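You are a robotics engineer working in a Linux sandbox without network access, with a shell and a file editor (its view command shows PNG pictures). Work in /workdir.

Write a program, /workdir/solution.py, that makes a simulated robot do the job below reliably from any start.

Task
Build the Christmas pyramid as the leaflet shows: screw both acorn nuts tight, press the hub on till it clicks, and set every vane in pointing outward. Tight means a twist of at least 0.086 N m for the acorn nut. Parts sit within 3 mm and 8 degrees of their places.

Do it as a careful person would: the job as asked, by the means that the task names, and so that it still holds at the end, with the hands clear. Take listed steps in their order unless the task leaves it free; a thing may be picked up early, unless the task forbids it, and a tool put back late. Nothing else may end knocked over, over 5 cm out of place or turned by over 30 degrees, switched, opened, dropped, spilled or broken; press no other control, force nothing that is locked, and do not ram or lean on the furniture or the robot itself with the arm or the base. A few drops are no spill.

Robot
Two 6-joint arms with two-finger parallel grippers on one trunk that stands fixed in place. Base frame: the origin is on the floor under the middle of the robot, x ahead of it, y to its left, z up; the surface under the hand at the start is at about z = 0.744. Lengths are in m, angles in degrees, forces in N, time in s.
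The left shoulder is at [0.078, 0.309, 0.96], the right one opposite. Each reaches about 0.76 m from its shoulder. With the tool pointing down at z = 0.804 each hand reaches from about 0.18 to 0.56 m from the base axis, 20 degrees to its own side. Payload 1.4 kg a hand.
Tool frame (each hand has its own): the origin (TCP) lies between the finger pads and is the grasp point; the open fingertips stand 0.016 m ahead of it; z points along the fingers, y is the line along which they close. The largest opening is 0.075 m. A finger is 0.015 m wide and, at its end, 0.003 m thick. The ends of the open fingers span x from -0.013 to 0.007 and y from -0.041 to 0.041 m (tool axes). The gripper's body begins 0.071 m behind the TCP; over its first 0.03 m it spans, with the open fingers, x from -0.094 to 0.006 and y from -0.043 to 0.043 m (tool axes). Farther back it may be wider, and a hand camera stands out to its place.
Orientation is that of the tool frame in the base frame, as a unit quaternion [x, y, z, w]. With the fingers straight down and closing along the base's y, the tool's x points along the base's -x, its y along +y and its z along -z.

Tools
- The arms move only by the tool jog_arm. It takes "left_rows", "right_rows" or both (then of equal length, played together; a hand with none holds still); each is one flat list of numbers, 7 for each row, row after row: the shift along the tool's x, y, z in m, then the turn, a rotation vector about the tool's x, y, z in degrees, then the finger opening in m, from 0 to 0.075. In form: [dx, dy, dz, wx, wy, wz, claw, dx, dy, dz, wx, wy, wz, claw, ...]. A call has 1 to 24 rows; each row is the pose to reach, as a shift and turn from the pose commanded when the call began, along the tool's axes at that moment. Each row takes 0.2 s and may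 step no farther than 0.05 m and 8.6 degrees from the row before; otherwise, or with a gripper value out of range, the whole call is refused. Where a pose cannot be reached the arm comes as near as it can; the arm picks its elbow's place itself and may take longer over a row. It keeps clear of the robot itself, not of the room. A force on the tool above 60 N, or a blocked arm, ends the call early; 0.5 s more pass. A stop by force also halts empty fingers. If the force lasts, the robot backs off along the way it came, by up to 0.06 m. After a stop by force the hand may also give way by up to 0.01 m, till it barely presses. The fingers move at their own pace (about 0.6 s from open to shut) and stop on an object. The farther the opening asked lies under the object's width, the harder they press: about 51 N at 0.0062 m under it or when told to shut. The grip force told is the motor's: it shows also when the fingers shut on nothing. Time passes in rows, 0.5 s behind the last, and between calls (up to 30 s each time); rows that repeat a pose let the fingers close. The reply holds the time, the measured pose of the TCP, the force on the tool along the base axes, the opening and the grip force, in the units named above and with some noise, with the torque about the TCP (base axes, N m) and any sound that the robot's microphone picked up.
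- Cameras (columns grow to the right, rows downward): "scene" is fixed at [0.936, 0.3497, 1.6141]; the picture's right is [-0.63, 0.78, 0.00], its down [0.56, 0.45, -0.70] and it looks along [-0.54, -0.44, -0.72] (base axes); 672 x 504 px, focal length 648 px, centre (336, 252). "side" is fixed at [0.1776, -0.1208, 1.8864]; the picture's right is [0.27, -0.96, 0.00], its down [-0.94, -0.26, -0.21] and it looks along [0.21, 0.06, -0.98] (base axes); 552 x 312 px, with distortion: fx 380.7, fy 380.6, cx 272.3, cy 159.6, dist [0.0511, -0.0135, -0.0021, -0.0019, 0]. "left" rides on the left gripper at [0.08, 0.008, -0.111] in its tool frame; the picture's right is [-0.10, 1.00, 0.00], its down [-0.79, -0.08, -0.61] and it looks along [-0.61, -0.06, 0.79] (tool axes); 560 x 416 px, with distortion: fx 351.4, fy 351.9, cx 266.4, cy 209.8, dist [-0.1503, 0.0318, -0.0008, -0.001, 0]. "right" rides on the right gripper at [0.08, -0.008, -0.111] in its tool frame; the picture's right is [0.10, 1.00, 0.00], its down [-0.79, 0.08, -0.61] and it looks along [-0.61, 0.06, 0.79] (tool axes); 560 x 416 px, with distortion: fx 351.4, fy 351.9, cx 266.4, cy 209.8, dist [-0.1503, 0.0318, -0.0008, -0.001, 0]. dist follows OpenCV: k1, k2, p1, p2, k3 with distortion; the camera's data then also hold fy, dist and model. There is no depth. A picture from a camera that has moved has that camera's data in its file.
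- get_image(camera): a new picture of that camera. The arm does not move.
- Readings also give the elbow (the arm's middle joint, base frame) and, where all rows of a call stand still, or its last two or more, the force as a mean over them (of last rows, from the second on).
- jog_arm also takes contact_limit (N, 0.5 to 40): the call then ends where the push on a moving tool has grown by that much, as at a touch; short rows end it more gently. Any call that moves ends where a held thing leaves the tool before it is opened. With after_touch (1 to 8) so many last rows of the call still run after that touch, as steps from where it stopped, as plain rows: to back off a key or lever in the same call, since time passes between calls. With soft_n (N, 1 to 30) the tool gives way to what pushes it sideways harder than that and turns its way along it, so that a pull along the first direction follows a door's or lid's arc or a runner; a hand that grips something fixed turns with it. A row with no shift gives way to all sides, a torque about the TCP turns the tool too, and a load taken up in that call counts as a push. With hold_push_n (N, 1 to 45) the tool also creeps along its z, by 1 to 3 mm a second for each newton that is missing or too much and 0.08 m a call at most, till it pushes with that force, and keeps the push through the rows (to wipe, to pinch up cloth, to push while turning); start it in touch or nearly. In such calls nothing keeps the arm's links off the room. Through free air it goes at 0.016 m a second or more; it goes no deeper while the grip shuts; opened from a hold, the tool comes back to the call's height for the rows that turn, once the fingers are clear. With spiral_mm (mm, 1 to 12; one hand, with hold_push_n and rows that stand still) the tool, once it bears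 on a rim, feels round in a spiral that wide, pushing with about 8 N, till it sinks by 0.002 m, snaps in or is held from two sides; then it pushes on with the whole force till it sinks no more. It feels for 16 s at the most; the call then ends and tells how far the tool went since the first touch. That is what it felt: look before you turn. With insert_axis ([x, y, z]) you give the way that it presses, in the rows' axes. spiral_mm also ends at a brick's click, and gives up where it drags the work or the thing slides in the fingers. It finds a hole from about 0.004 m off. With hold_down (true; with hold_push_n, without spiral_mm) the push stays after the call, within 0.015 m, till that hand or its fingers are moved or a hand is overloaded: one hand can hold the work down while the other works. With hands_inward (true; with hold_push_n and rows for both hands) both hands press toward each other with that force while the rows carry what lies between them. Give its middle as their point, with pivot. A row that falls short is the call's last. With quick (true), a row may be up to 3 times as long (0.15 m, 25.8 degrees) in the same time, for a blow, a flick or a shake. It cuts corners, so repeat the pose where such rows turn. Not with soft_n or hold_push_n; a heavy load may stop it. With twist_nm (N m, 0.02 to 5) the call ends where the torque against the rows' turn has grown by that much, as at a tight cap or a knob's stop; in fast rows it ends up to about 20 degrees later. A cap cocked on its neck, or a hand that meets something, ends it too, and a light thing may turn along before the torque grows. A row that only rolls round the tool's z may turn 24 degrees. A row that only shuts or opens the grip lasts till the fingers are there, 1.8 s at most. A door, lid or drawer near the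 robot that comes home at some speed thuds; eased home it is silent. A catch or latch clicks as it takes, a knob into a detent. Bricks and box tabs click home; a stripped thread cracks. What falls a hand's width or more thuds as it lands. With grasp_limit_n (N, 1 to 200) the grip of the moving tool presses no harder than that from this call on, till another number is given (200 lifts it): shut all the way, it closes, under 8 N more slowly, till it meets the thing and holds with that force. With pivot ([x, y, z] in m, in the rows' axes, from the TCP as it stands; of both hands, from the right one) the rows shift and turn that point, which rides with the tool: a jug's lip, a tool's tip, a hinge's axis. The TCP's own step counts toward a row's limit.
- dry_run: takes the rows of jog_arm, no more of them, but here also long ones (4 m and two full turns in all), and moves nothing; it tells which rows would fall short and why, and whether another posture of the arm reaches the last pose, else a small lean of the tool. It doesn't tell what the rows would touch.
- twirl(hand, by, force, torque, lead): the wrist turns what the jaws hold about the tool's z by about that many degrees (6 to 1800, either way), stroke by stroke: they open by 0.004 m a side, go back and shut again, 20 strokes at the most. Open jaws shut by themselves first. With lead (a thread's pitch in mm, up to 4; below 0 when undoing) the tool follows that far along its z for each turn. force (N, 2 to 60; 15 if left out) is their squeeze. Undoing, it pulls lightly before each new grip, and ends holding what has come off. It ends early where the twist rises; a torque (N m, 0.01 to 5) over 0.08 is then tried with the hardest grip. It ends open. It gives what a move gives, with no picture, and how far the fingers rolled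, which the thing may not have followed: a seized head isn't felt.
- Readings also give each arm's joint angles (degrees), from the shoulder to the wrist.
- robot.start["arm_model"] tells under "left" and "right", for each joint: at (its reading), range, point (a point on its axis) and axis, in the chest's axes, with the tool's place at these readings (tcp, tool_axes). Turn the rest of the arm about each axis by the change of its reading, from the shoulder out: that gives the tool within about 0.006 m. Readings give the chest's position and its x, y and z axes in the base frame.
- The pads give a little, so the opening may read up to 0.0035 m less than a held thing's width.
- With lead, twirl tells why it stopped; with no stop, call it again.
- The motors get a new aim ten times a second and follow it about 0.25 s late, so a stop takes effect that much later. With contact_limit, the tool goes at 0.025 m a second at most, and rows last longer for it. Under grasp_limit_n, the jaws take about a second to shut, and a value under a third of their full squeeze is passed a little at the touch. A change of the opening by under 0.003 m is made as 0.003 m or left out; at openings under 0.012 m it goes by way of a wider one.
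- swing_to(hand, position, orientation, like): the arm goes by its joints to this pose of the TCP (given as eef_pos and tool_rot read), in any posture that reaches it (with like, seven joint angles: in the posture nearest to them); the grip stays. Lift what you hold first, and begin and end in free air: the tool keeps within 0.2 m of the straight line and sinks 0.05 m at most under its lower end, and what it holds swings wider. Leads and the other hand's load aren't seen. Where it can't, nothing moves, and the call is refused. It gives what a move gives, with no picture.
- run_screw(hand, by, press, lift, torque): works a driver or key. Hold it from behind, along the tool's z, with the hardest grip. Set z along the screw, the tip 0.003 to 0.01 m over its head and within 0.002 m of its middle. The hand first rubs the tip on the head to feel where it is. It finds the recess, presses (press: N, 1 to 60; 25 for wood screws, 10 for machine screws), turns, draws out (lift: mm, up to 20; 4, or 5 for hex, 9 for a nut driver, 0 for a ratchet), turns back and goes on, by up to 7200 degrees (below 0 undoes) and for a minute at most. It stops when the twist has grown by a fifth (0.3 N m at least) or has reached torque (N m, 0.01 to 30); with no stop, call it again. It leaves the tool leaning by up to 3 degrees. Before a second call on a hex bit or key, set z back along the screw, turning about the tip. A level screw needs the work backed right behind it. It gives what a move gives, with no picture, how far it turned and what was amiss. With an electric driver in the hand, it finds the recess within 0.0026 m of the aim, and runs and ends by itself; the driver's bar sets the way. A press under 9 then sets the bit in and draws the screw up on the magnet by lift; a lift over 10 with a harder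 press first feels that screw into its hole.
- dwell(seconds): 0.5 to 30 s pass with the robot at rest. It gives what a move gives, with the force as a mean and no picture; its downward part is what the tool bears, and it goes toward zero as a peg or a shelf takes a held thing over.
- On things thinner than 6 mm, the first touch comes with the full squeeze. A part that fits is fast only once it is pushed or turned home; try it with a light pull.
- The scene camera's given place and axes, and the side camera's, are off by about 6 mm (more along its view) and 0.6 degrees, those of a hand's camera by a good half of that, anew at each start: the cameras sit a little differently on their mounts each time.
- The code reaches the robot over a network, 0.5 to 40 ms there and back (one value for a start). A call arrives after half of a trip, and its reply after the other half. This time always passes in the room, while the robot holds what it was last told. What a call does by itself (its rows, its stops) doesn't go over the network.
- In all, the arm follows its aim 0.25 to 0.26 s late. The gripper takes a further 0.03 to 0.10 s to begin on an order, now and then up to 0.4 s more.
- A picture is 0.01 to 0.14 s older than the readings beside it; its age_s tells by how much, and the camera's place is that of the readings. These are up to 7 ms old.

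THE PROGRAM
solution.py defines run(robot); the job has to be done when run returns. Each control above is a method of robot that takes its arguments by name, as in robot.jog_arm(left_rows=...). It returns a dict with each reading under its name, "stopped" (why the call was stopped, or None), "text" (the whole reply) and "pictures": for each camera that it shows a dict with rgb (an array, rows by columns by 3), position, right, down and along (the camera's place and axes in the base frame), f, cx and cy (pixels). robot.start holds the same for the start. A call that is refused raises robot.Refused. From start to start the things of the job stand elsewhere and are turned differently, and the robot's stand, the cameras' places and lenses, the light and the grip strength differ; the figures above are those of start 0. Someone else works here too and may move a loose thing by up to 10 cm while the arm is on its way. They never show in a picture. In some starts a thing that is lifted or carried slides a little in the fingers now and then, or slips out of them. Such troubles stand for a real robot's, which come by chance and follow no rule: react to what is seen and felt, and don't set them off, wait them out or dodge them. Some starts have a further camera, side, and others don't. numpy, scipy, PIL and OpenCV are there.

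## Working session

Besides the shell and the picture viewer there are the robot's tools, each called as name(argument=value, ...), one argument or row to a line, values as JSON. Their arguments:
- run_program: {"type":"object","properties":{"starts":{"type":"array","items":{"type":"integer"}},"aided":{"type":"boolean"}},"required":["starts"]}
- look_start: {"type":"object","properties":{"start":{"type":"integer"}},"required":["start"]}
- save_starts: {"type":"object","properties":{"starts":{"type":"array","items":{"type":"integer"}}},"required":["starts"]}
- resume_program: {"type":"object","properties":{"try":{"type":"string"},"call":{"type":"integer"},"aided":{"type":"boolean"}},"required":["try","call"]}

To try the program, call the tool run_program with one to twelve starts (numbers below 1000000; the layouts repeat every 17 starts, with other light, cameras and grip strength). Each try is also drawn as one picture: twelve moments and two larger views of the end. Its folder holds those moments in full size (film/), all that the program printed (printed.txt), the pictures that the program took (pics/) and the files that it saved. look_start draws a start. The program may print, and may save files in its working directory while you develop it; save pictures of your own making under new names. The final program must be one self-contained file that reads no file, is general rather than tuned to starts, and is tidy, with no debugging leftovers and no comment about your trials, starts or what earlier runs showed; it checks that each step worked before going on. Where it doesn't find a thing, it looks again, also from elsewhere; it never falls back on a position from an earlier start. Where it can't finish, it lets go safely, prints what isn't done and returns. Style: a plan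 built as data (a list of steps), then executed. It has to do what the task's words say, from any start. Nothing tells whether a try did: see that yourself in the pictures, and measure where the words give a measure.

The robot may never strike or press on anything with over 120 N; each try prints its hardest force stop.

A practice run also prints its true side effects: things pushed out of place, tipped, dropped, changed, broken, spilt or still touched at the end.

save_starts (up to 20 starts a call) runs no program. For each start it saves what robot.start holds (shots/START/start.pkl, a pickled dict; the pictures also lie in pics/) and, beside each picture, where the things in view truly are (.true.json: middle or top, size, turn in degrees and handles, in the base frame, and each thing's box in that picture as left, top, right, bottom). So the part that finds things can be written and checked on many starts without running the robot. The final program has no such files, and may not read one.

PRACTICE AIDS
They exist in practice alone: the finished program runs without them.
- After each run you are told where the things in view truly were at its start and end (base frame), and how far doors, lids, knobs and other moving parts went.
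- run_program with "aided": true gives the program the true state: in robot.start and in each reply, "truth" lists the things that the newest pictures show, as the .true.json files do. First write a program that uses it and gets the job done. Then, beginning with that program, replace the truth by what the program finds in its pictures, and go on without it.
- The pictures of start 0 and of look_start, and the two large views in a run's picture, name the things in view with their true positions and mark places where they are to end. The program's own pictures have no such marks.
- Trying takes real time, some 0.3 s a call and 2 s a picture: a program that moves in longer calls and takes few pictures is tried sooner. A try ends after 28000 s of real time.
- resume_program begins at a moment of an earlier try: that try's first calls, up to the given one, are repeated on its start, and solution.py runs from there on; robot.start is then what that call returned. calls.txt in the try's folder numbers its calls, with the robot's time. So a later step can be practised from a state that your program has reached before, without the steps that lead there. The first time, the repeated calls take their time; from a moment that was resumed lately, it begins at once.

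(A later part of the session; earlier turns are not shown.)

View /workdir/w/a.png

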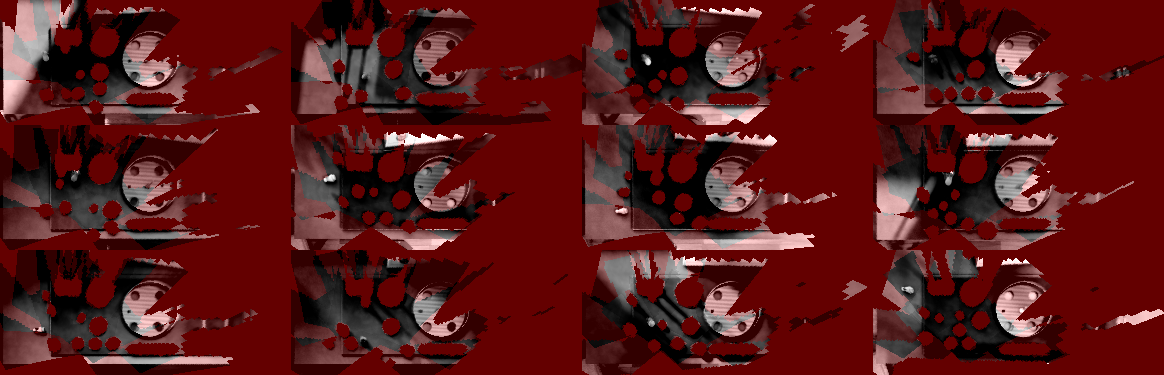

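```bash
cd /workdir; wc -l src/* w/*.py; cat src/10_math.py src/20_shapes.py
```

```text
   106 src/10_math.py
   192 src/20_shapes.py
    84 src/30_arm.py
   291 src/40_vision.py
    85 src/50_parts.py
    46 src/55_kinds.py
   278 src/60_hand.py
    93 src/65_bench.py
   165 src/70_plan.py
   133 src/80_find.py
    77 src/85_handle.py
     7 w/cam0.py
    61 w/dev.py
    16 w/ex.py
    33 w/exp.py
    24 w/g.py
    73 w/harness.py
    48 w/kin.py
    15 w/mont.py
    11 w/ov.py
    15 w/plot.py
    64 w/pm.py
     8 w/show.py
    26 w/t1.py
    31 w/t10.py
     8 w/t11.py
    12 w/t12.py
    39 w/t13.py
    13 w/t14.py
    20 w/t15.py
    15 w/t16.py
    11 w/t17.py
     3 w/t18.py
     9 w/t19.py
    36 w/t2.py
    16 w/t20.py
    16 w/t21.py
    18 w/t3.py
    14 w/t4.py
    27 w/t5.py
    14 w/t6.py
    42 w/t7.py
    15 w/t8.py
     7 w/t9.py
    13 w/truth.py
    14 w/zoom.py
  2344 total
import itertools
from collections import namedtuple

import cv2
import numpy as np
from scipy.linalg import block_diag
from scipy.sparse.csgraph import dijkstra
from scipy.spatial import ConvexHull
from scipy.spatial.transform import Rotation

MM = 0.001
DEG = np.pi / 180
HANDS = ("left", "right")
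X, Y, Z = np.eye(3)


# ---------------------------------------------------------------------------
# Poses: 4 x 4 matrices. Most helpers also take stacks of them.
# ---------------------------------------------------------------------------

def norm(v):
    return np.sqrt(np.sum(np.square(v), axis=-1))


def unit(v):
    v = np.asarray(v, float)
    return v / np.maximum(norm(v), 1e-12)[..., None]


def rot(vector):
    """Rotation matrix of a rotation vector."""
    return Rotation.from_rotvec(np.asarray(vector, float)).as_matrix()


def rotvec(matrix):
    return Rotation.from_matrix(matrix).as_rotvec()


def pose(rotation=np.eye(3), position=(0, 0, 0)):
    rotation, position = np.asarray(rotation), np.asarray(position)
    result = np.zeros(np.broadcast_shapes(rotation.shape[:-2], position.shape[:-1]) + (4, 4))
    result[..., :3, :3] = rotation
    result[..., :3, 3] = position
    result[..., 3, 3] = 1
    return result


def shift(vector):
    return pose(position=vector)


def spin(angle):
    """Pose turned about z."""
    return pose(rot(np.multiply.outer(angle, Z)))


def inverse(m):
    back = np.swapaxes(m[..., :3, :3], -1, -2)
    return pose(back, -(back @ m[..., :3, 3:])[..., 0])


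def apply(m, points):
    points = np.asarray(points, float)
    origin = m[..., :3, 3] if points.ndim == 1 else m[..., None, :3, 3]
    return points @ np.swapaxes(m[..., :3, :3], -1, -2) + origin


def nudged(m, twist):
    """m shifted by twist[:3] and turned about its own origin by twist[3:]."""
    return pose(rot(twist[..., 3:]) @ m[..., :3, :3], m[..., :3, 3] + twist[..., :3])


def difference(a, b):
    """The twist that nudges b onto a."""
    turn = rotvec(a[..., :3, :3] @ np.swapaxes(b[..., :3, :3], -1, -2))
    return np.concatenate([a[..., :3, 3] - b[..., :3, 3], turn], axis=-1)


def angle_between(a, b):
    return np.arccos(np.clip(np.sum(unit(a) * unit(b), axis=-1), -1, 1))


def heading(v):
    return np.arctan2(v[..., 1], v[..., 0])


def wrapped(angle, period=2 * np.pi):
    return (angle + period / 2) % period - period / 2


def tilt_onto(a, b):
    """The smallest rotation that takes direction a to direction b."""
    axis = np.cross(a, b)
    return rot((unit(axis) if norm(axis) > 1e-9 else X) * angle_between(a, b))


def spread(position, turn):
    """Covariance of a twist from standard deviations in mm and degrees."""
    return np.diag(np.r_[np.broadcast_to(position, 3) * MM, np.broadcast_to(turn, 3) * DEG] ** 2)


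def lever(offset):
    """Carries a twist over to an origin that lies at offset from its own."""
    result = np.eye(6)
    result[:3, 3:] = np.cross(np.eye(3), offset).T
    return result


# ---------------------------------------------------------------------------
# Solids. Each tells which edges a camera sees on it, which sight lines it
# blocks and how far points are from it. They are given in millimetres.
# ---------------------------------------------------------------------------

def points_along(starts, ends, step):
    """Evenly spaced points on segments, and the segment of each."""
    counts = np.maximum(np.round(norm(ends - starts) / step).astype(int), 1)
    index = np.repeat(np.arange(len(counts)), counts)
    fraction = (np.arange(len(index)) - (np.cumsum(counts) - counts)[index] + 0.5) / counts[index]
    return starts[index] + (ends - starts)[index] * fraction[:, None], index


class Turned:
    """A solid of revolution about an upright axis.

    The profile runs from bottom to top in (radius, height) pairs; a third entry
    marks a ring that shows as a line even where it is not on the outline.
    """

    def __init__(self, profile, at=(0, 0)):
        self.at = np.r_[at, 0] * MM
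        self.r, self.z = np.array([p[:2] for p in profile], float).T * MM
        self.ring = np.array([len(p) > 2 for p in profile])
        walls = unit(np.c_[np.diff(self.z), -np.diff(self.r)])
        self.normals = np.vstack([[0, -1], walls, [0, 1]])
        around = np.linspace(0, 2 * np.pi, 16, endpoint=False)
        self.corners = self.on_rings(np.repeat(np.arange(len(self.r)), 16), np.tile(around, len(self.r)))

    def on_rings(self, index, angle):
        return self.at + np.c_[self.r[index] * np.cos(angle), self.r[index] * np.sin(angle), self.z[index]]

    def edges(self, eye, step):
        eye = eye - self.at
        reach, bearing = np.hypot(*eye[:2]), heading(eye)
        counts = np.where(self.r > 0.3 * MM, np.maximum(2 * np.pi * self.r / step, 8), 0).astype(int)
        index = np.repeat(np.arange(len(counts)), counts)
        angle = 2 * np.pi * (np.arange(len(index)) - (np.cumsum(counts) - counts)[index]) / counts[index]
        sight = np.c_[reach * np.cos(angle) - self.r[index], eye[2] - self.z[index]]
        below = np.sum(sight * self.normals[index], axis=1) > 0
        above = np.sum(sight * self.normals[index + 1], axis=1) > 0
        keep = (below != above) | (below & self.ring[index])
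        angle = angle[keep] + bearing
        points = [self.on_rings(index[keep], angle)]
        tangents = [np.c_[-np.sin(angle), np.cos(angle), np.zeros(len(angle))]]
        out, up = self.normals[1:-1].T
        cosine = (out * self.r[:-1] - up * (eye[2] - self.z[:-1])) / np.maximum(out * reach, 1e-9)
        length = np.hypot(np.diff(self.r), np.diff(self.z))
        walls = np.flatnonzero((np.abs(cosine) < 1) & (length > 0.4 * step))
        for side in (-1, 1):
            angle = bearing + side * np.arccos(cosine[walls])
            starts, ends = self.on_rings(walls, angle), self.on_rings(walls + 1, angle)
            line, index = points_along(starts, ends, step)
            points.append(line)
            tangents.append(unit(ends - starts)[index])
        return np.vstack(points), np.vstack(tangents)

    def blocks(self, eye, points, grow):
        eye, ray = eye - self.at, points - eye
        walls = np.flatnonzero(np.diff(self.z) > 1e-6)
        z0, z1 = self.z[walls], self.z[walls + 1]
        slope = (self.r[walls + 1] - self.r[walls]) / (z1 - z0)
        rise = np.where(np.abs(ray[:, 2:]) < 1e-9, 1e-9, ray[:, 2:])
        ta, tb = (z0 - eye[2]) / rise, (z1 - eye[2]) / rise
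        t0 = np.maximum(np.minimum(ta, tb), 0)
        t1 = np.minimum(np.maximum(ta, tb), 1 - 0.5 * MM / norm(ray)[:, None])
        r0, dr = self.r[walls] + grow + slope * (eye[2] - z0), slope * rise
        a = np.sum(ray[:, :2] ** 2, axis=1)[:, None] - dr ** 2
        b = (ray[:, :2] @ eye[:2])[:, None] - r0 * dr
        c = eye[:2] @ eye[:2] - r0 ** 2
        nearest = np.clip(-b / np.maximum(a, 1e-12), t0, t1)
        inside = np.minimum.reduce([(a * t + 2 * b) * t + c for t in (t0, t1, nearest)]) < 0
        return np.any(inside & (t0 < t1), axis=1)

    def distance(self, points):
        points = points - self.at
        height = points[:, 2]
        radial = norm(points[:, :2]) - np.interp(height, self.z, self.r)
        axial = np.maximum(self.z[0] - height, height - self.z[-1])
        direct = np.where((radial > 0) & (axial > 0), np.hypot(radial, axial), np.maximum(radial, axial))
        out = np.maximum(norm(points[:, :2])[:, None] - self.r, 0)
        return np.minimum(direct, np.hypot(out, height[:, None] - self.z).min(axis=1))


class Convex:
    """The convex hull of some corners."""

    def __init__(self, corners, crease=50):
        self.corners = np.asarray(corners, float) * MM
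        hull = ConvexHull(self.corners)
        _, distinct = np.unique(np.round(hull.equations, 5) + 0.0, axis=0, return_index=True)
        self.planes = hull.equations[distinct]
        found = {}
        for face, neighbours in enumerate(hull.neighbors):
            for other in neighbours:
                pair = hull.equations[[face, other], :3]
                if pair[0] @ pair[1] < 0.9999:
                    found[tuple(np.intersect1d(hull.simplices[face], hull.simplices[other]))] = pair
        self.ends = self.corners[np.array(sorted(found))]
        self.faces = np.array([found[key] for key in sorted(found)])
        self.sharp = angle_between(self.faces[:, 0], self.faces[:, 1]) > crease * DEG

    def edges(self, eye, step):
        facing = np.einsum("efk,ek->ef", self.faces, eye - self.ends[:, 0]) > 0
        ends = self.ends[(facing[:, 0] != facing[:, 1]) | (facing[:, 0] & self.sharp)]
        ends = ends[norm(ends[:, 1] - ends[:, 0]) > 0.7 * step]
        points, index = points_along(ends[:, 0], ends[:, 1], step)
        return points, unit(ends[:, 1] - ends[:, 0])[index]

    def blocks(self, eye, points, grow):
        ray = points - eye
        speed = ray @ self.planes[:, :3].T
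        speed[np.abs(speed) < 1e-12] = 1e-12
        t = (grow - self.planes[:, :3] @ eye - self.planes[:, 3]) / speed
        enter = np.where(speed < 0, t, 0).max(axis=1)
        leave = np.minimum(np.where(speed > 0, t, 1).min(axis=1), 1 - 0.5 * MM / norm(ray))
        return np.maximum(enter, 0) < leave

    def distance(self, points):
        return (points @ self.planes[:, :3].T + self.planes[:, 3]).max(axis=1)


def box(xs, ys, zs):
    return Convex(list(itertools.product(xs, ys, zs)))


class Rim:
    """The mouth of a hole in a face that looks up: round, or square with the given turn."""

    def __init__(self, centre, radius, square=None):
        self.centre, self.radius, self.square = np.asarray(centre, float) * MM, radius * MM, square

    def edges(self, eye, step):
        if eye[2] - self.centre[2] < 0.12 * norm(eye - self.centre):
            return np.zeros((0, 3)), np.zeros((0, 3))
        if self.square is None:
            angle = np.linspace(0, 2 * np.pi, max(int(2 * np.pi * self.radius / step), 10), endpoint=False)
            out = np.c_[np.cos(angle), np.sin(angle), np.zeros(len(angle))]
            return self.centre + self.radius * out, np.cross(Z, out)
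        angle = self.square + np.pi / 4 + np.arange(5) * np.pi / 2
        corners = self.centre + np.sqrt(2) * self.radius * np.c_[np.cos(angle), np.sin(angle), np.zeros(5)]
        points, index = points_along(corners[:-1], corners[1:], step)
        return points, unit(np.diff(corners, axis=0))[index]


class Line:
    """An edge that runs through the given corners."""

    def __init__(self, corners):
        self.corners = np.asarray(corners, float) * MM

    def edges(self, eye, step):
        points, index = points_along(self.corners[:-1], self.corners[1:], step)
        return points, unit(np.diff(self.corners, axis=0))[index]


class Shape:
    """Solids and rims that make one rigid thing. Hidden solids block and collide but give no edges."""

    def __init__(self, solids, rims=(), hidden=()):
        self.drawn = list(solids) + list(rims)
        self.solids = list(solids) + list(hidden)
        self.corners = np.vstack([solid.corners for solid in self.solids])
        self.bounds = [(solid.corners.min(axis=0), solid.corners.max(axis=0)) for solid in self.solids]
        self.centre = (self.corners.min(axis=0) + self.corners.max(axis=0)) / 2
        self.radius = norm(self.corners - self.centre).max()

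    def edges(self, eye, step):
        points, tangents = zip(*(item.edges(eye, step) for item in self.drawn))
        return np.vstack(points), np.vstack(tangents)

    def blocks(self, eye, points, grow):
        blocked = np.zeros(len(points), bool)
        rays = unit(points - eye)
        for solid, (low, high) in zip(self.solids, self.bounds):
            middle = (low + high) / 2 - eye
            near = middle @ middle - (rays @ middle) ** 2 < (norm(high - low) / 2 + abs(grow)) ** 2
            near &= ~blocked
            if near.any():
                blocked[near] = solid.blocks(eye, points[near], grow)
        return blocked

    def distance(self, points, limit):
        """Distance of points from the shape, exact only below limit."""
        result = np.full(len(points), limit)
        for solid, (low, high) in zip(self.solids, self.bounds):
            near = np.flatnonzero(np.all((points > low - limit) & (points < high + limit), axis=1))
            if len(near):
                result[near] = np.minimum(result[near], solid.distance(points[near]))
        return result
```

```bash
cd /workdir; cat src/30_arm.py src/40_vision.py
```

```text
# ---------------------------------------------------------------------------
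# The arm: a turning foot, three joints in one plane, and a two-joint wrist.
# ---------------------------------------------------------------------------

class Arm:
    """Forward and inverse kinematics from robot.start["arm_model"]."""

    def __init__(self, start, side):
        model, self.side = start["arm_model"][side], side
        chest = pose(np.array(start["chest axes"]).T, start["chest position"])
        self.moving = [k for k, (low, high) in enumerate(model["range"]) if high > low]
        self.at = np.radians(model["at"])[self.moving]
        self.limits = np.radians(model["range"])[self.moving]
        self.points = apply(chest, np.array(model["point"])[self.moving])
        self.axes = unit(np.array(model["axis"])[self.moving] @ chest[:3, :3].T)
        self.crosses = [np.cross(np.eye(3), axis) for axis in self.axes]
        self.tool = chest @ pose(Rotation.from_matrix(np.array(model["tool_axes"]).T).as_matrix(), model["tcp"])
        self.foot = self.points[0]
        wrist = self.points[5] + self.axes[5] * (self.axes[5] @ (self.points[4] - self.points[5]))
        self.wrist = apply(inverse(self.tool), wrist)
        outward = np.cross(self.axes[1], Z)
        self.bearing = heading(outward)
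        chain = np.vstack([self.points[1:4], wrist]) - self.foot
        flat = chain @ outward + 1j * chain[:, 2]
        self.shoulder, self.links = flat[0], np.diff(flat)

    def frames(self, joints):
        """How each link has moved from the model's posture."""
        moved, result = np.eye(4), []
        for k in range(6):
            angle, cross = (joints[..., k] - self.at[k])[..., None, None], self.crosses[k]
            turn = np.eye(3) + np.sin(angle) * cross + (1 - np.cos(angle)) * (cross @ cross)
            moved = moved @ pose(turn, self.points[k] - turn @ self.points[k])
            result.append(moved)
        return result

    def forward(self, joints):
        return self.frames(joints)[-1] @ self.tool

    def skeleton(self, joints):
        """Foot, shoulder, elbow, the forearm's end and the wrist's centre."""
        frames = self.frames(joints)
        points = [apply(frames[k], self.points[k]) for k in range(4)]
        return np.stack(points + [apply(frames[5] @ self.tool, self.wrist)], axis=-2)

    def jacobian(self, joints):
        frames = self.frames(joints)
        axes = np.array([frame[:3, :3] @ axis for frame, axis in zip(frames, self.axes)])
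        points = np.array([apply(frame, point) for frame, point in zip(frames, self.points)])
        return np.hstack([np.cross(axes, (frames[5] @ self.tool)[:3, 3] - points), axes]).T

    def solve(self, tools):
        """Joint angles for tool poses, and the angle left to the nearest limit (below 0: out of reach)."""
        wrist = apply(tools, self.wrist) - self.foot
        outward = unit(wrist * [1, 1, 0])
        across = np.cross(Z, outward)
        ahead = tools[..., :3, 2]
        last = np.sum(ahead * outward, axis=-1) + 1j * ahead[..., 2]
        last = last / np.maximum(np.abs(last), 1e-9) * abs(self.links[2])
        span = np.sum(wrist * outward, axis=-1) + 1j * wrist[..., 2] - last - self.shoulder
        upper, fore = np.abs(self.links[:2])
        cosine = (np.abs(span) ** 2 - upper ** 2 - fore ** 2) / (2 * upper * fore)
        bend = np.exp(-1j * np.arccos(np.clip(cosine, -1, 1)))
        first = span / (upper + fore * bend)
        pitch = [-np.angle(now / then) for now, then in zip((first, first * bend, last), self.links)]
        sway = np.arcsin(np.clip(np.sum(ahead * across, axis=-1), -1, 1)) - np.arcsin(self.tool[:3, 2] @ self.axes[1])
        sway = sway * np.sign(np.cross(self.axes[4], self.tool[:3, 2]) @ self.axes[1])
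        turn = wrapped(heading(outward) - self.bearing) * self.axes[0, 2]
        joints = self.at + np.stack([turn, pitch[0], pitch[1] - pitch[0], pitch[2] - pitch[1], sway, 0 * sway], axis=-1)
        rest = inverse(self.forward(joints)) @ tools
        roll = heading(rest[..., :3, 0]) * np.sign(self.axes[5] @ self.tool[:3, 2])
        joints[..., 5] = wrapped(joints[..., 5] + roll)
        room = np.minimum(joints - self.limits[:, 0], self.limits[:, 1] - joints).min(axis=-1)
        return joints, np.where(cosine > 1, np.minimum(room, 0) + 1 - cosine, room)

    def read(self, reply):
        """Joint angles, from their own coarse readings and the finer reading of the tool's place."""
        joints = np.radians(reply[self.side + "_joint angles"])[self.moving]
        tool = pose(Rotation.from_quat(reply[self.side + "_tool_rot"]).as_matrix(), reply[self.side + "_eef_pos"])
        slope = self.jacobian(joints)
        mixed = slope @ slope.T + spread(0.08, 0.07) / (0.035 * DEG) ** 2
        return joints + slope.T @ np.linalg.solve(mixed, difference(tool, self.forward(joints)))


# ---------------------------------------------------------------------------
# Seeing: shapes are laid over the edges in a picture.
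# ---------------------------------------------------------------------------

class Node:
    """A pose with its covariance, fixed to a parent or to the room."""

    def __init__(self, local, cov=None, parent=None, shape=None, name=""):
        self.local, self.parent, self.shape, self.name = local, parent, shape, name
        self.cov = np.zeros((6, 6)) if cov is None else cov
        self.margin = -0.3 * MM

    @property
    def pose(self):
        return self.local if self.parent is None else self.parent.pose @ self.local

    @property
    def position(self):
        return self.pose[:3, 3]

    @property
    def axis(self):
        return self.pose[:3, 2]

    @property
    def middle(self):
        return apply(self.pose, self.shape.centre)

    def rides_on(self, other):
        return self is other or (self.parent is not None and self.parent.rides_on(other))

    def fix_to(self, parent):
        self.local = self.pose if parent is None else inverse(parent.pose) @ self.pose
        self.parent = parent


class View:
    """One picture and the node of the camera that took it."""

    BINS = 12

    def __init__(self, picture, camera, blockers=()):
        self.camera, self.blockers = camera, list(blockers)
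        self.rgb = np.asarray(picture["rgb"], np.float32)
        self.size = np.array(self.rgb.shape[1::-1])
        self.focal = np.array([picture["f"], picture.get("fy", picture["f"])], float)
        self.centre = np.array([picture["cx"], picture["cy"]], float) - 0.5
        self.lens = np.asarray(picture.get("dist", np.zeros(5)), float)
        red, green, blue = np.moveaxis(self.rgb, -1, 0)
        channels = np.dstack([(red + 2 * green + blue) / 4, red - green, (red + green) / 2 - blue])
        self.channels = cv2.GaussianBlur(channels, (0, 0), 0.6)
        self.smooth = cv2.GaussianBlur(self.rgb, (0, 0), 1.2)
        self._find_edges(cv2.GaussianBlur(channels, (0, 0), 1.0))

    def _find_edges(self, channels):
        gx, gy = (cv2.Sobel(channels, cv2.CV_32F, *order, scale=1 / 8) for order in ((1, 0), (0, 1)))
        xx, xy, yy = (np.sum(a * b, axis=2) for a, b in ((gx, gx), (gx, gy), (gy, gy)))
        strength = np.sqrt((xx + yy + np.hypot(xx - yy, 2 * xy)) / 2)
        angle = np.arctan2(2 * xy, xx - yy) / 2
        self.noise = max(float(np.percentile(strength, 35)), 0.5)
        v, u = np.indices(strength.shape, np.float32)
        ahead, behind = (cv2.remap(strength, u + s * np.cos(angle), v + s * np.sin(angle), cv2.INTER_LINEAR)
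                         for s in (1, -1))
        ridge = (strength >= ahead) & (strength > behind) & (strength > 1.0 + 2.2 * self.noise)
        offset = ((ahead - behind)[ridge] / (2 * (2 * strength - ahead - behind)[ridge] + 1e-6))
        self.edge_angle = angle[ridge]
        self.edge_cell = np.argwhere(ridge)
        self.edge_pixel = self.edge_cell[:, ::-1] + offset[:, None] * np.c_[np.cos(angle[ridge]), np.sin(angle[ridge])]
        self.edge_weight = strength[ridge] / (strength[ridge] + 2.5)
        self._nearest = None

    @property
    def nearest(self):
        """For each direction and pixel, the number of the nearest edge point that runs that way."""
        if self._nearest is None:
            self._nearest = np.zeros((self.BINS,) + self.rgb.shape[:2], np.int32)
            for k in range(self.BINS):
                chosen = np.flatnonzero(np.abs(wrapped(self.edge_angle - k * np.pi / self.BINS, np.pi)) < 19 * DEG)
                if len(chosen):
                    empty = np.ones(self.rgb.shape[:2], np.uint8)
                    empty[tuple(self.edge_cell[chosen].T)] = 0
                    labels = cv2.distanceTransformWithLabels(empty, cv2.DIST_L2, 5, labelType=cv2.DIST_LABEL_PIXEL)[1]
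                    self._nearest[k] = chosen[np.clip(labels - 1, 0, len(chosen) - 1)]
        return self._nearest

    def pixels(self, points):
        """Where points appear, and whether that is inside the picture."""
        seen = apply(inverse(self.camera.pose), points)
        flat = np.clip(seen[..., :2] / np.maximum(seen[..., 2:], 1e-3), -2, 2)
        x, y = flat[..., 0], flat[..., 1]
        k1, k2, p1, p2, k3 = self.lens
        r2 = x * x + y * y
        gain = 1 + r2 * (k1 + r2 * (k2 + r2 * k3))
        bent = np.stack([x * gain + 2 * p1 * x * y + p2 * (r2 + 2 * x * x),
                         y * gain + 2 * p2 * x * y + p1 * (r2 + 2 * y * y)], axis=-1)
        pixels = bent * self.focal + self.centre
        inside = (seen[..., 2] > 0.03) & (r2 < 1.8) & np.all((pixels > 3) & (pixels < self.size - 4), axis=-1)
        return pixels, inside

    def rays(self, pixels):
        matrix = np.array([[self.focal[0], 0, self.centre[0]], [0, self.focal[1], self.centre[1]], [0, 0, 1]])
        flat = cv2.undistortPoints(np.asarray(pixels, float).reshape(-1, 1, 2), matrix, self.lens)[:, 0]
        return unit(np.c_[flat, np.ones(len(flat))]) @ self.camera.pose[:3, :3].T

    def visible(self, points, blockers):
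        result = self.pixels(points)[1]
        for node in blockers:
            if result.any():
                back = inverse(node.pose)
                result[result] = ~node.shape.blocks(apply(back, self.camera.position),
                                                    apply(back, points[result]), node.margin)
        return result

    def painted(self, paint, pixels):
        """How much each of these pixels looks red, green or paler than most of them (0 to 1)."""
        logs = np.log(self.smooth + 8)
        cast = np.median(logs[::4, ::4] - logs[::4, ::4, 1:2], axis=(0, 1))
        red, green, blue = (logs[pixels[:, 1], pixels[:, 0]] - 0.7 * cast).T
        if paint == "red":
            return np.clip((red - green - np.maximum(green - blue, 0) - 0.25) / 0.25, 0, 1)
        if paint == "green":
            return np.clip((green - np.maximum(red, blue - 0.05) - 0.04) / 0.12, 0, 1)
        return np.clip(red - np.median(red) + 0.1, 0, 1)

    def matches(self, points, tangents, width):
        """How near edges in the room come to edges in the picture that run their way (0 to 1)."""
        pixels, inside = self.pixels(points)
        across = heading(self.pixels(points + 1e-4 * tangents)[0] - pixels) + np.pi / 2
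        cell = np.clip(np.round(pixels).astype(int), 0, self.size - 1)
        edge = self.nearest[np.round(across / np.pi * self.BINS).astype(int) % self.BINS, cell[..., 1], cell[..., 0]]
        return inside * self.edge_weight[edge] / (1 + (norm(self.edge_pixel[edge] - pixels) / width) ** 2 / 3) ** 2

    def crossings(self, pixels, normals, reach=5):
        """Offsets along the normals, and weights, of the clearest edges near each pixel."""
        steps = np.arange(-reach - 1, reach + 1.1, 0.5)
        along = np.c_[-normals[:, 1], normals[:, 0]]
        profile = 0
        for side in (-1.5, -0.5, 0.5, 1.5):
            grid = ((pixels + side * along)[:, None] + normals[:, None] * steps[:, None]).astype(np.float32)
            profile = profile + cv2.remap(self.channels, grid, None, cv2.INTER_CUBIC, borderMode=cv2.BORDER_REPLICATE) / 4
        slope = norm(profile[:, 2:] - profile[:, :-2])
        before, here, after = slope[:, :-2], slope[:, 1:-1], slope[:, 2:]
        around = cv2.dilate(slope, np.ones((1, 13), np.uint8))[:, 1:-1]
        peak = (here >= before) & (here > after) & (here > 0.22 * around)
        excess = np.maximum(here - 2.2 * self.noise, 0) * peak
        weights = excess / (excess + 2.0)
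        offsets = steps[2:-2] + np.clip(0.25 * (after - before) / (2 * here - before - after + 1e-6), -0.3, 0.3)
        best = np.argsort(-weights, axis=1)[:, :3]
        return np.take_along_axis(offsets, best, 1), np.take_along_axis(weights, best, 1)


class Outline:
    """The edge points of one thing that one view should show."""

    def __init__(self, view, thing, blockers, spacing=3.0):
        self.view, self.thing = view, thing
        eye = apply(inverse(thing.pose), view.camera.position)
        spacing *= max(1.0, (thing.shape.radius / 0.09) ** 0.6)
        points, tangents = thing.shape.edges(eye, spacing * norm(eye - thing.shape.centre) / view.focal[0])
        keep = view.visible(apply(thing.pose, points), [thing])
        self.whole = len(points) - np.sum(view.pixels(apply(thing.pose, points))[1] & ~keep)
        keep[keep] = view.visible(apply(thing.pose, points[keep]), [b for b in blockers + view.blockers if b is not thing])
        self.points, self.tangents = points[keep], tangents[keep]

    def projected(self, free=()):
        """Pixels, edge normals, and how the pixels move with a twist of each free node."""
        view, where = self.view, self.thing.pose
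        points = apply(where, self.points)
        probes = view.pixels(points + np.vstack([np.zeros(3), np.eye(3) * 1e-5])[:, None])[0]
        gradient = np.moveaxis(probes[1:] - probes[0], 0, 2) / 1e-5
        along = unit(np.einsum("nij,nj->ni", gradient, self.tangents @ where[:3, :3].T))
        motion = np.zeros((len(points), 2, 6 * len(free)))
        for k, node in enumerate(free):
            sign = int(self.thing.rides_on(node)) - int(view.camera.rides_on(node))
            if sign:
                axes = sign * (np.eye(3) if node.parent is None else node.parent.pose[:3, :3])
                motion[:, :, 6 * k:6 * k + 3] = gradient @ axes
                motion[:, :, 6 * k + 3:6 * k + 6] = np.cross((points - node.position)[:, None], gradient) @ axes
        return probes[0], np.c_[-along[:, 1], along[:, 0]], motion

    def support(self, tolerance=1.0):
        """For each point, how well an edge in the picture bears it out (0 to 1)."""
        if not len(self.points):
            return np.zeros(0)
        pixels, normals, _ = self.projected()
        offsets, weights = self.view.crossings(pixels, normals, reach=3)
        return np.max(weights * np.exp(-0.5 * (offsets / tolerance) ** 2), axis=1)


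class Fit:
    """Moves free nodes, as far as their covariances allow, till the things' outlines lie on edges."""

    EDGE_SIGMA = 1.3

    def __init__(self, views, things, free, blockers):
        self.views, self.things, self.free, self.blockers = views, things, free, blockers
        self.priors = [node.local for node in free]
        self.roots = np.zeros((6 * len(free),) * 2)
        for k, node in enumerate(free):
            values, vectors = np.linalg.eigh(node.cov)
            self.roots[6 * k:6 * k + 6, 6 * k:6 * k + 6] = vectors * np.sqrt(np.maximum(values, 0))
        self.state = np.zeros(6 * len(free))
        self.information = np.eye(len(self.state))
        self.count, self.quality, self.outlines = 0, 0.0, []

    def place(self, state):
        self.state = state
        for node, prior, twist in zip(self.free, self.priors, (self.roots @ state).reshape(-1, 6)):
            node.local = nudged(prior, twist)

    def undo(self):
        self.place(0 * self.state)

    def trace(self):
        outlines = (Outline(view, thing, self.blockers) for view in self.views for thing in self.things)
        self.outlines = [outline for outline in outlines if len(outline.points) > 2]
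        return bool(self.outlines)

    def search(self, tries=60, width=6.0):
        """Coarse stage: pulls many starts onto the nearest edges and keeps the best."""
        if not self.trace():
            return self
        rng = np.random.default_rng(0)
        states = self.state + rng.normal(size=(tries, len(self.state))) * np.linspace(0, 1.7, tries)[:, None] ** 0.5
        stride = 1 + sum(len(outline.points) for outline in self.outlines) // 400
        groups = []
        for outline in self.outlines:
            pixels, normals, motion = (a[::stride] for a in outline.projected(self.free))
            bins = np.round(heading(normals) / np.pi * View.BINS).astype(int) % View.BINS
            groups.append((outline.view, pixels, normals, motion @ self.roots, bins))
        slopes = np.vstack([np.einsum("ni,nik->nk", group[2], group[3]) for group in groups])
        for sigma in np.r_[np.geomspace(width, 1.2, 8), 1.2]:
            gaps, weights = [], []
            for view, pixels, normals, motion, bins in groups:
                moved = pixels + np.moveaxis(motion @ (states - self.state).T, 2, 0)
                cell = np.clip(np.round(moved).astype(int), 0, view.size - 1)
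                edge = view.nearest[bins, cell[..., 1], cell[..., 0]]
                offset = view.edge_pixel[edge] - moved
                gaps.append(np.sum(offset * normals, axis=2))
                miss = (0.7 * gaps[-1] ** 2 + 0.3 * np.sum(offset ** 2, axis=2)) / sigma ** 2
                weights.append(view.edge_weight[edge] / (1 + miss / 3) ** 2)
            gaps, weights = np.hstack(gaps), np.hstack(weights)
            scores = weights.sum(axis=1) * stride - 0.6 * np.sum(states ** 2, axis=1)
            weights = weights * stride / (sigma * self.EDGE_SIGMA) ** 2
            matrices = (slopes.T * weights[:, None]) @ slopes + np.eye(len(self.state))
            states = states + np.linalg.solve(matrices, ((weights * gaps) @ slopes - states)[..., None])[..., 0]
        self.place(states[np.argmax(scores)])
        return self

    def refine(self, widths=(1.5, 0.9)):
        """Fine stage: weighted least squares on edges found across the outlines."""
        self.count, self.quality = 0, 0.0
        for width in widths:
            if not self.trace():
                return self
            slopes, offsets, strengths = [], [], []
            for outline in self.outlines:
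                pixels, normals, motion = outline.projected(self.free)
                found = outline.view.crossings(pixels, normals)
                slopes.append(np.einsum("ni,nik->nk", normals, motion) @ self.roots)
                offsets.append(found[0])
                strengths.append(found[1])
            slopes, offsets, strengths = np.vstack(slopes), np.vstack(offsets), np.vstack(strengths)
            state = self.state
            for sigma in np.geomspace(width, 0.7, 6):
                gaps = offsets - (slopes @ (state - self.state))[:, None]
                likely = strengths * np.exp(-0.5 * (gaps / sigma) ** 2)
                shares = likely / (likely.sum(axis=1, keepdims=True) + 0.25) / self.EDGE_SIGMA ** 2
                self.information = (slopes.T * shares.sum(axis=1)) @ slopes + np.eye(len(state))
                state = state + np.linalg.solve(self.information, np.sum(shares * gaps, axis=1) @ slopes - state)
            self.place(state)
            self.count = len(gaps)
            self.quality = float(np.mean(np.max(strengths * np.exp(-0.5 * gaps ** 2), axis=1)))
        return self

    def covariance(self, node):
        k = 6 * self.free.index(node)
        return (self.roots @ np.linalg.solve(self.information, self.roots.T))[k:k + 6, k:k + 6]

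    def support(self, thing, view=None):
        """Mean support and number of the visible edge points of one thing."""
        values = [o.support() for o in self.outlines if o.thing is thing and view in (None, o.view)]
        values = np.concatenate(values + [np.zeros(0)])
        return (float(values.mean()) if len(values) else 0.0), len(values)


def camera_pose(picture):
    axes = np.array([picture["right"], picture["down"], picture["along"]], float).T
    return pose(Rotation.from_matrix(axes).as_matrix(), picture["position"])
```

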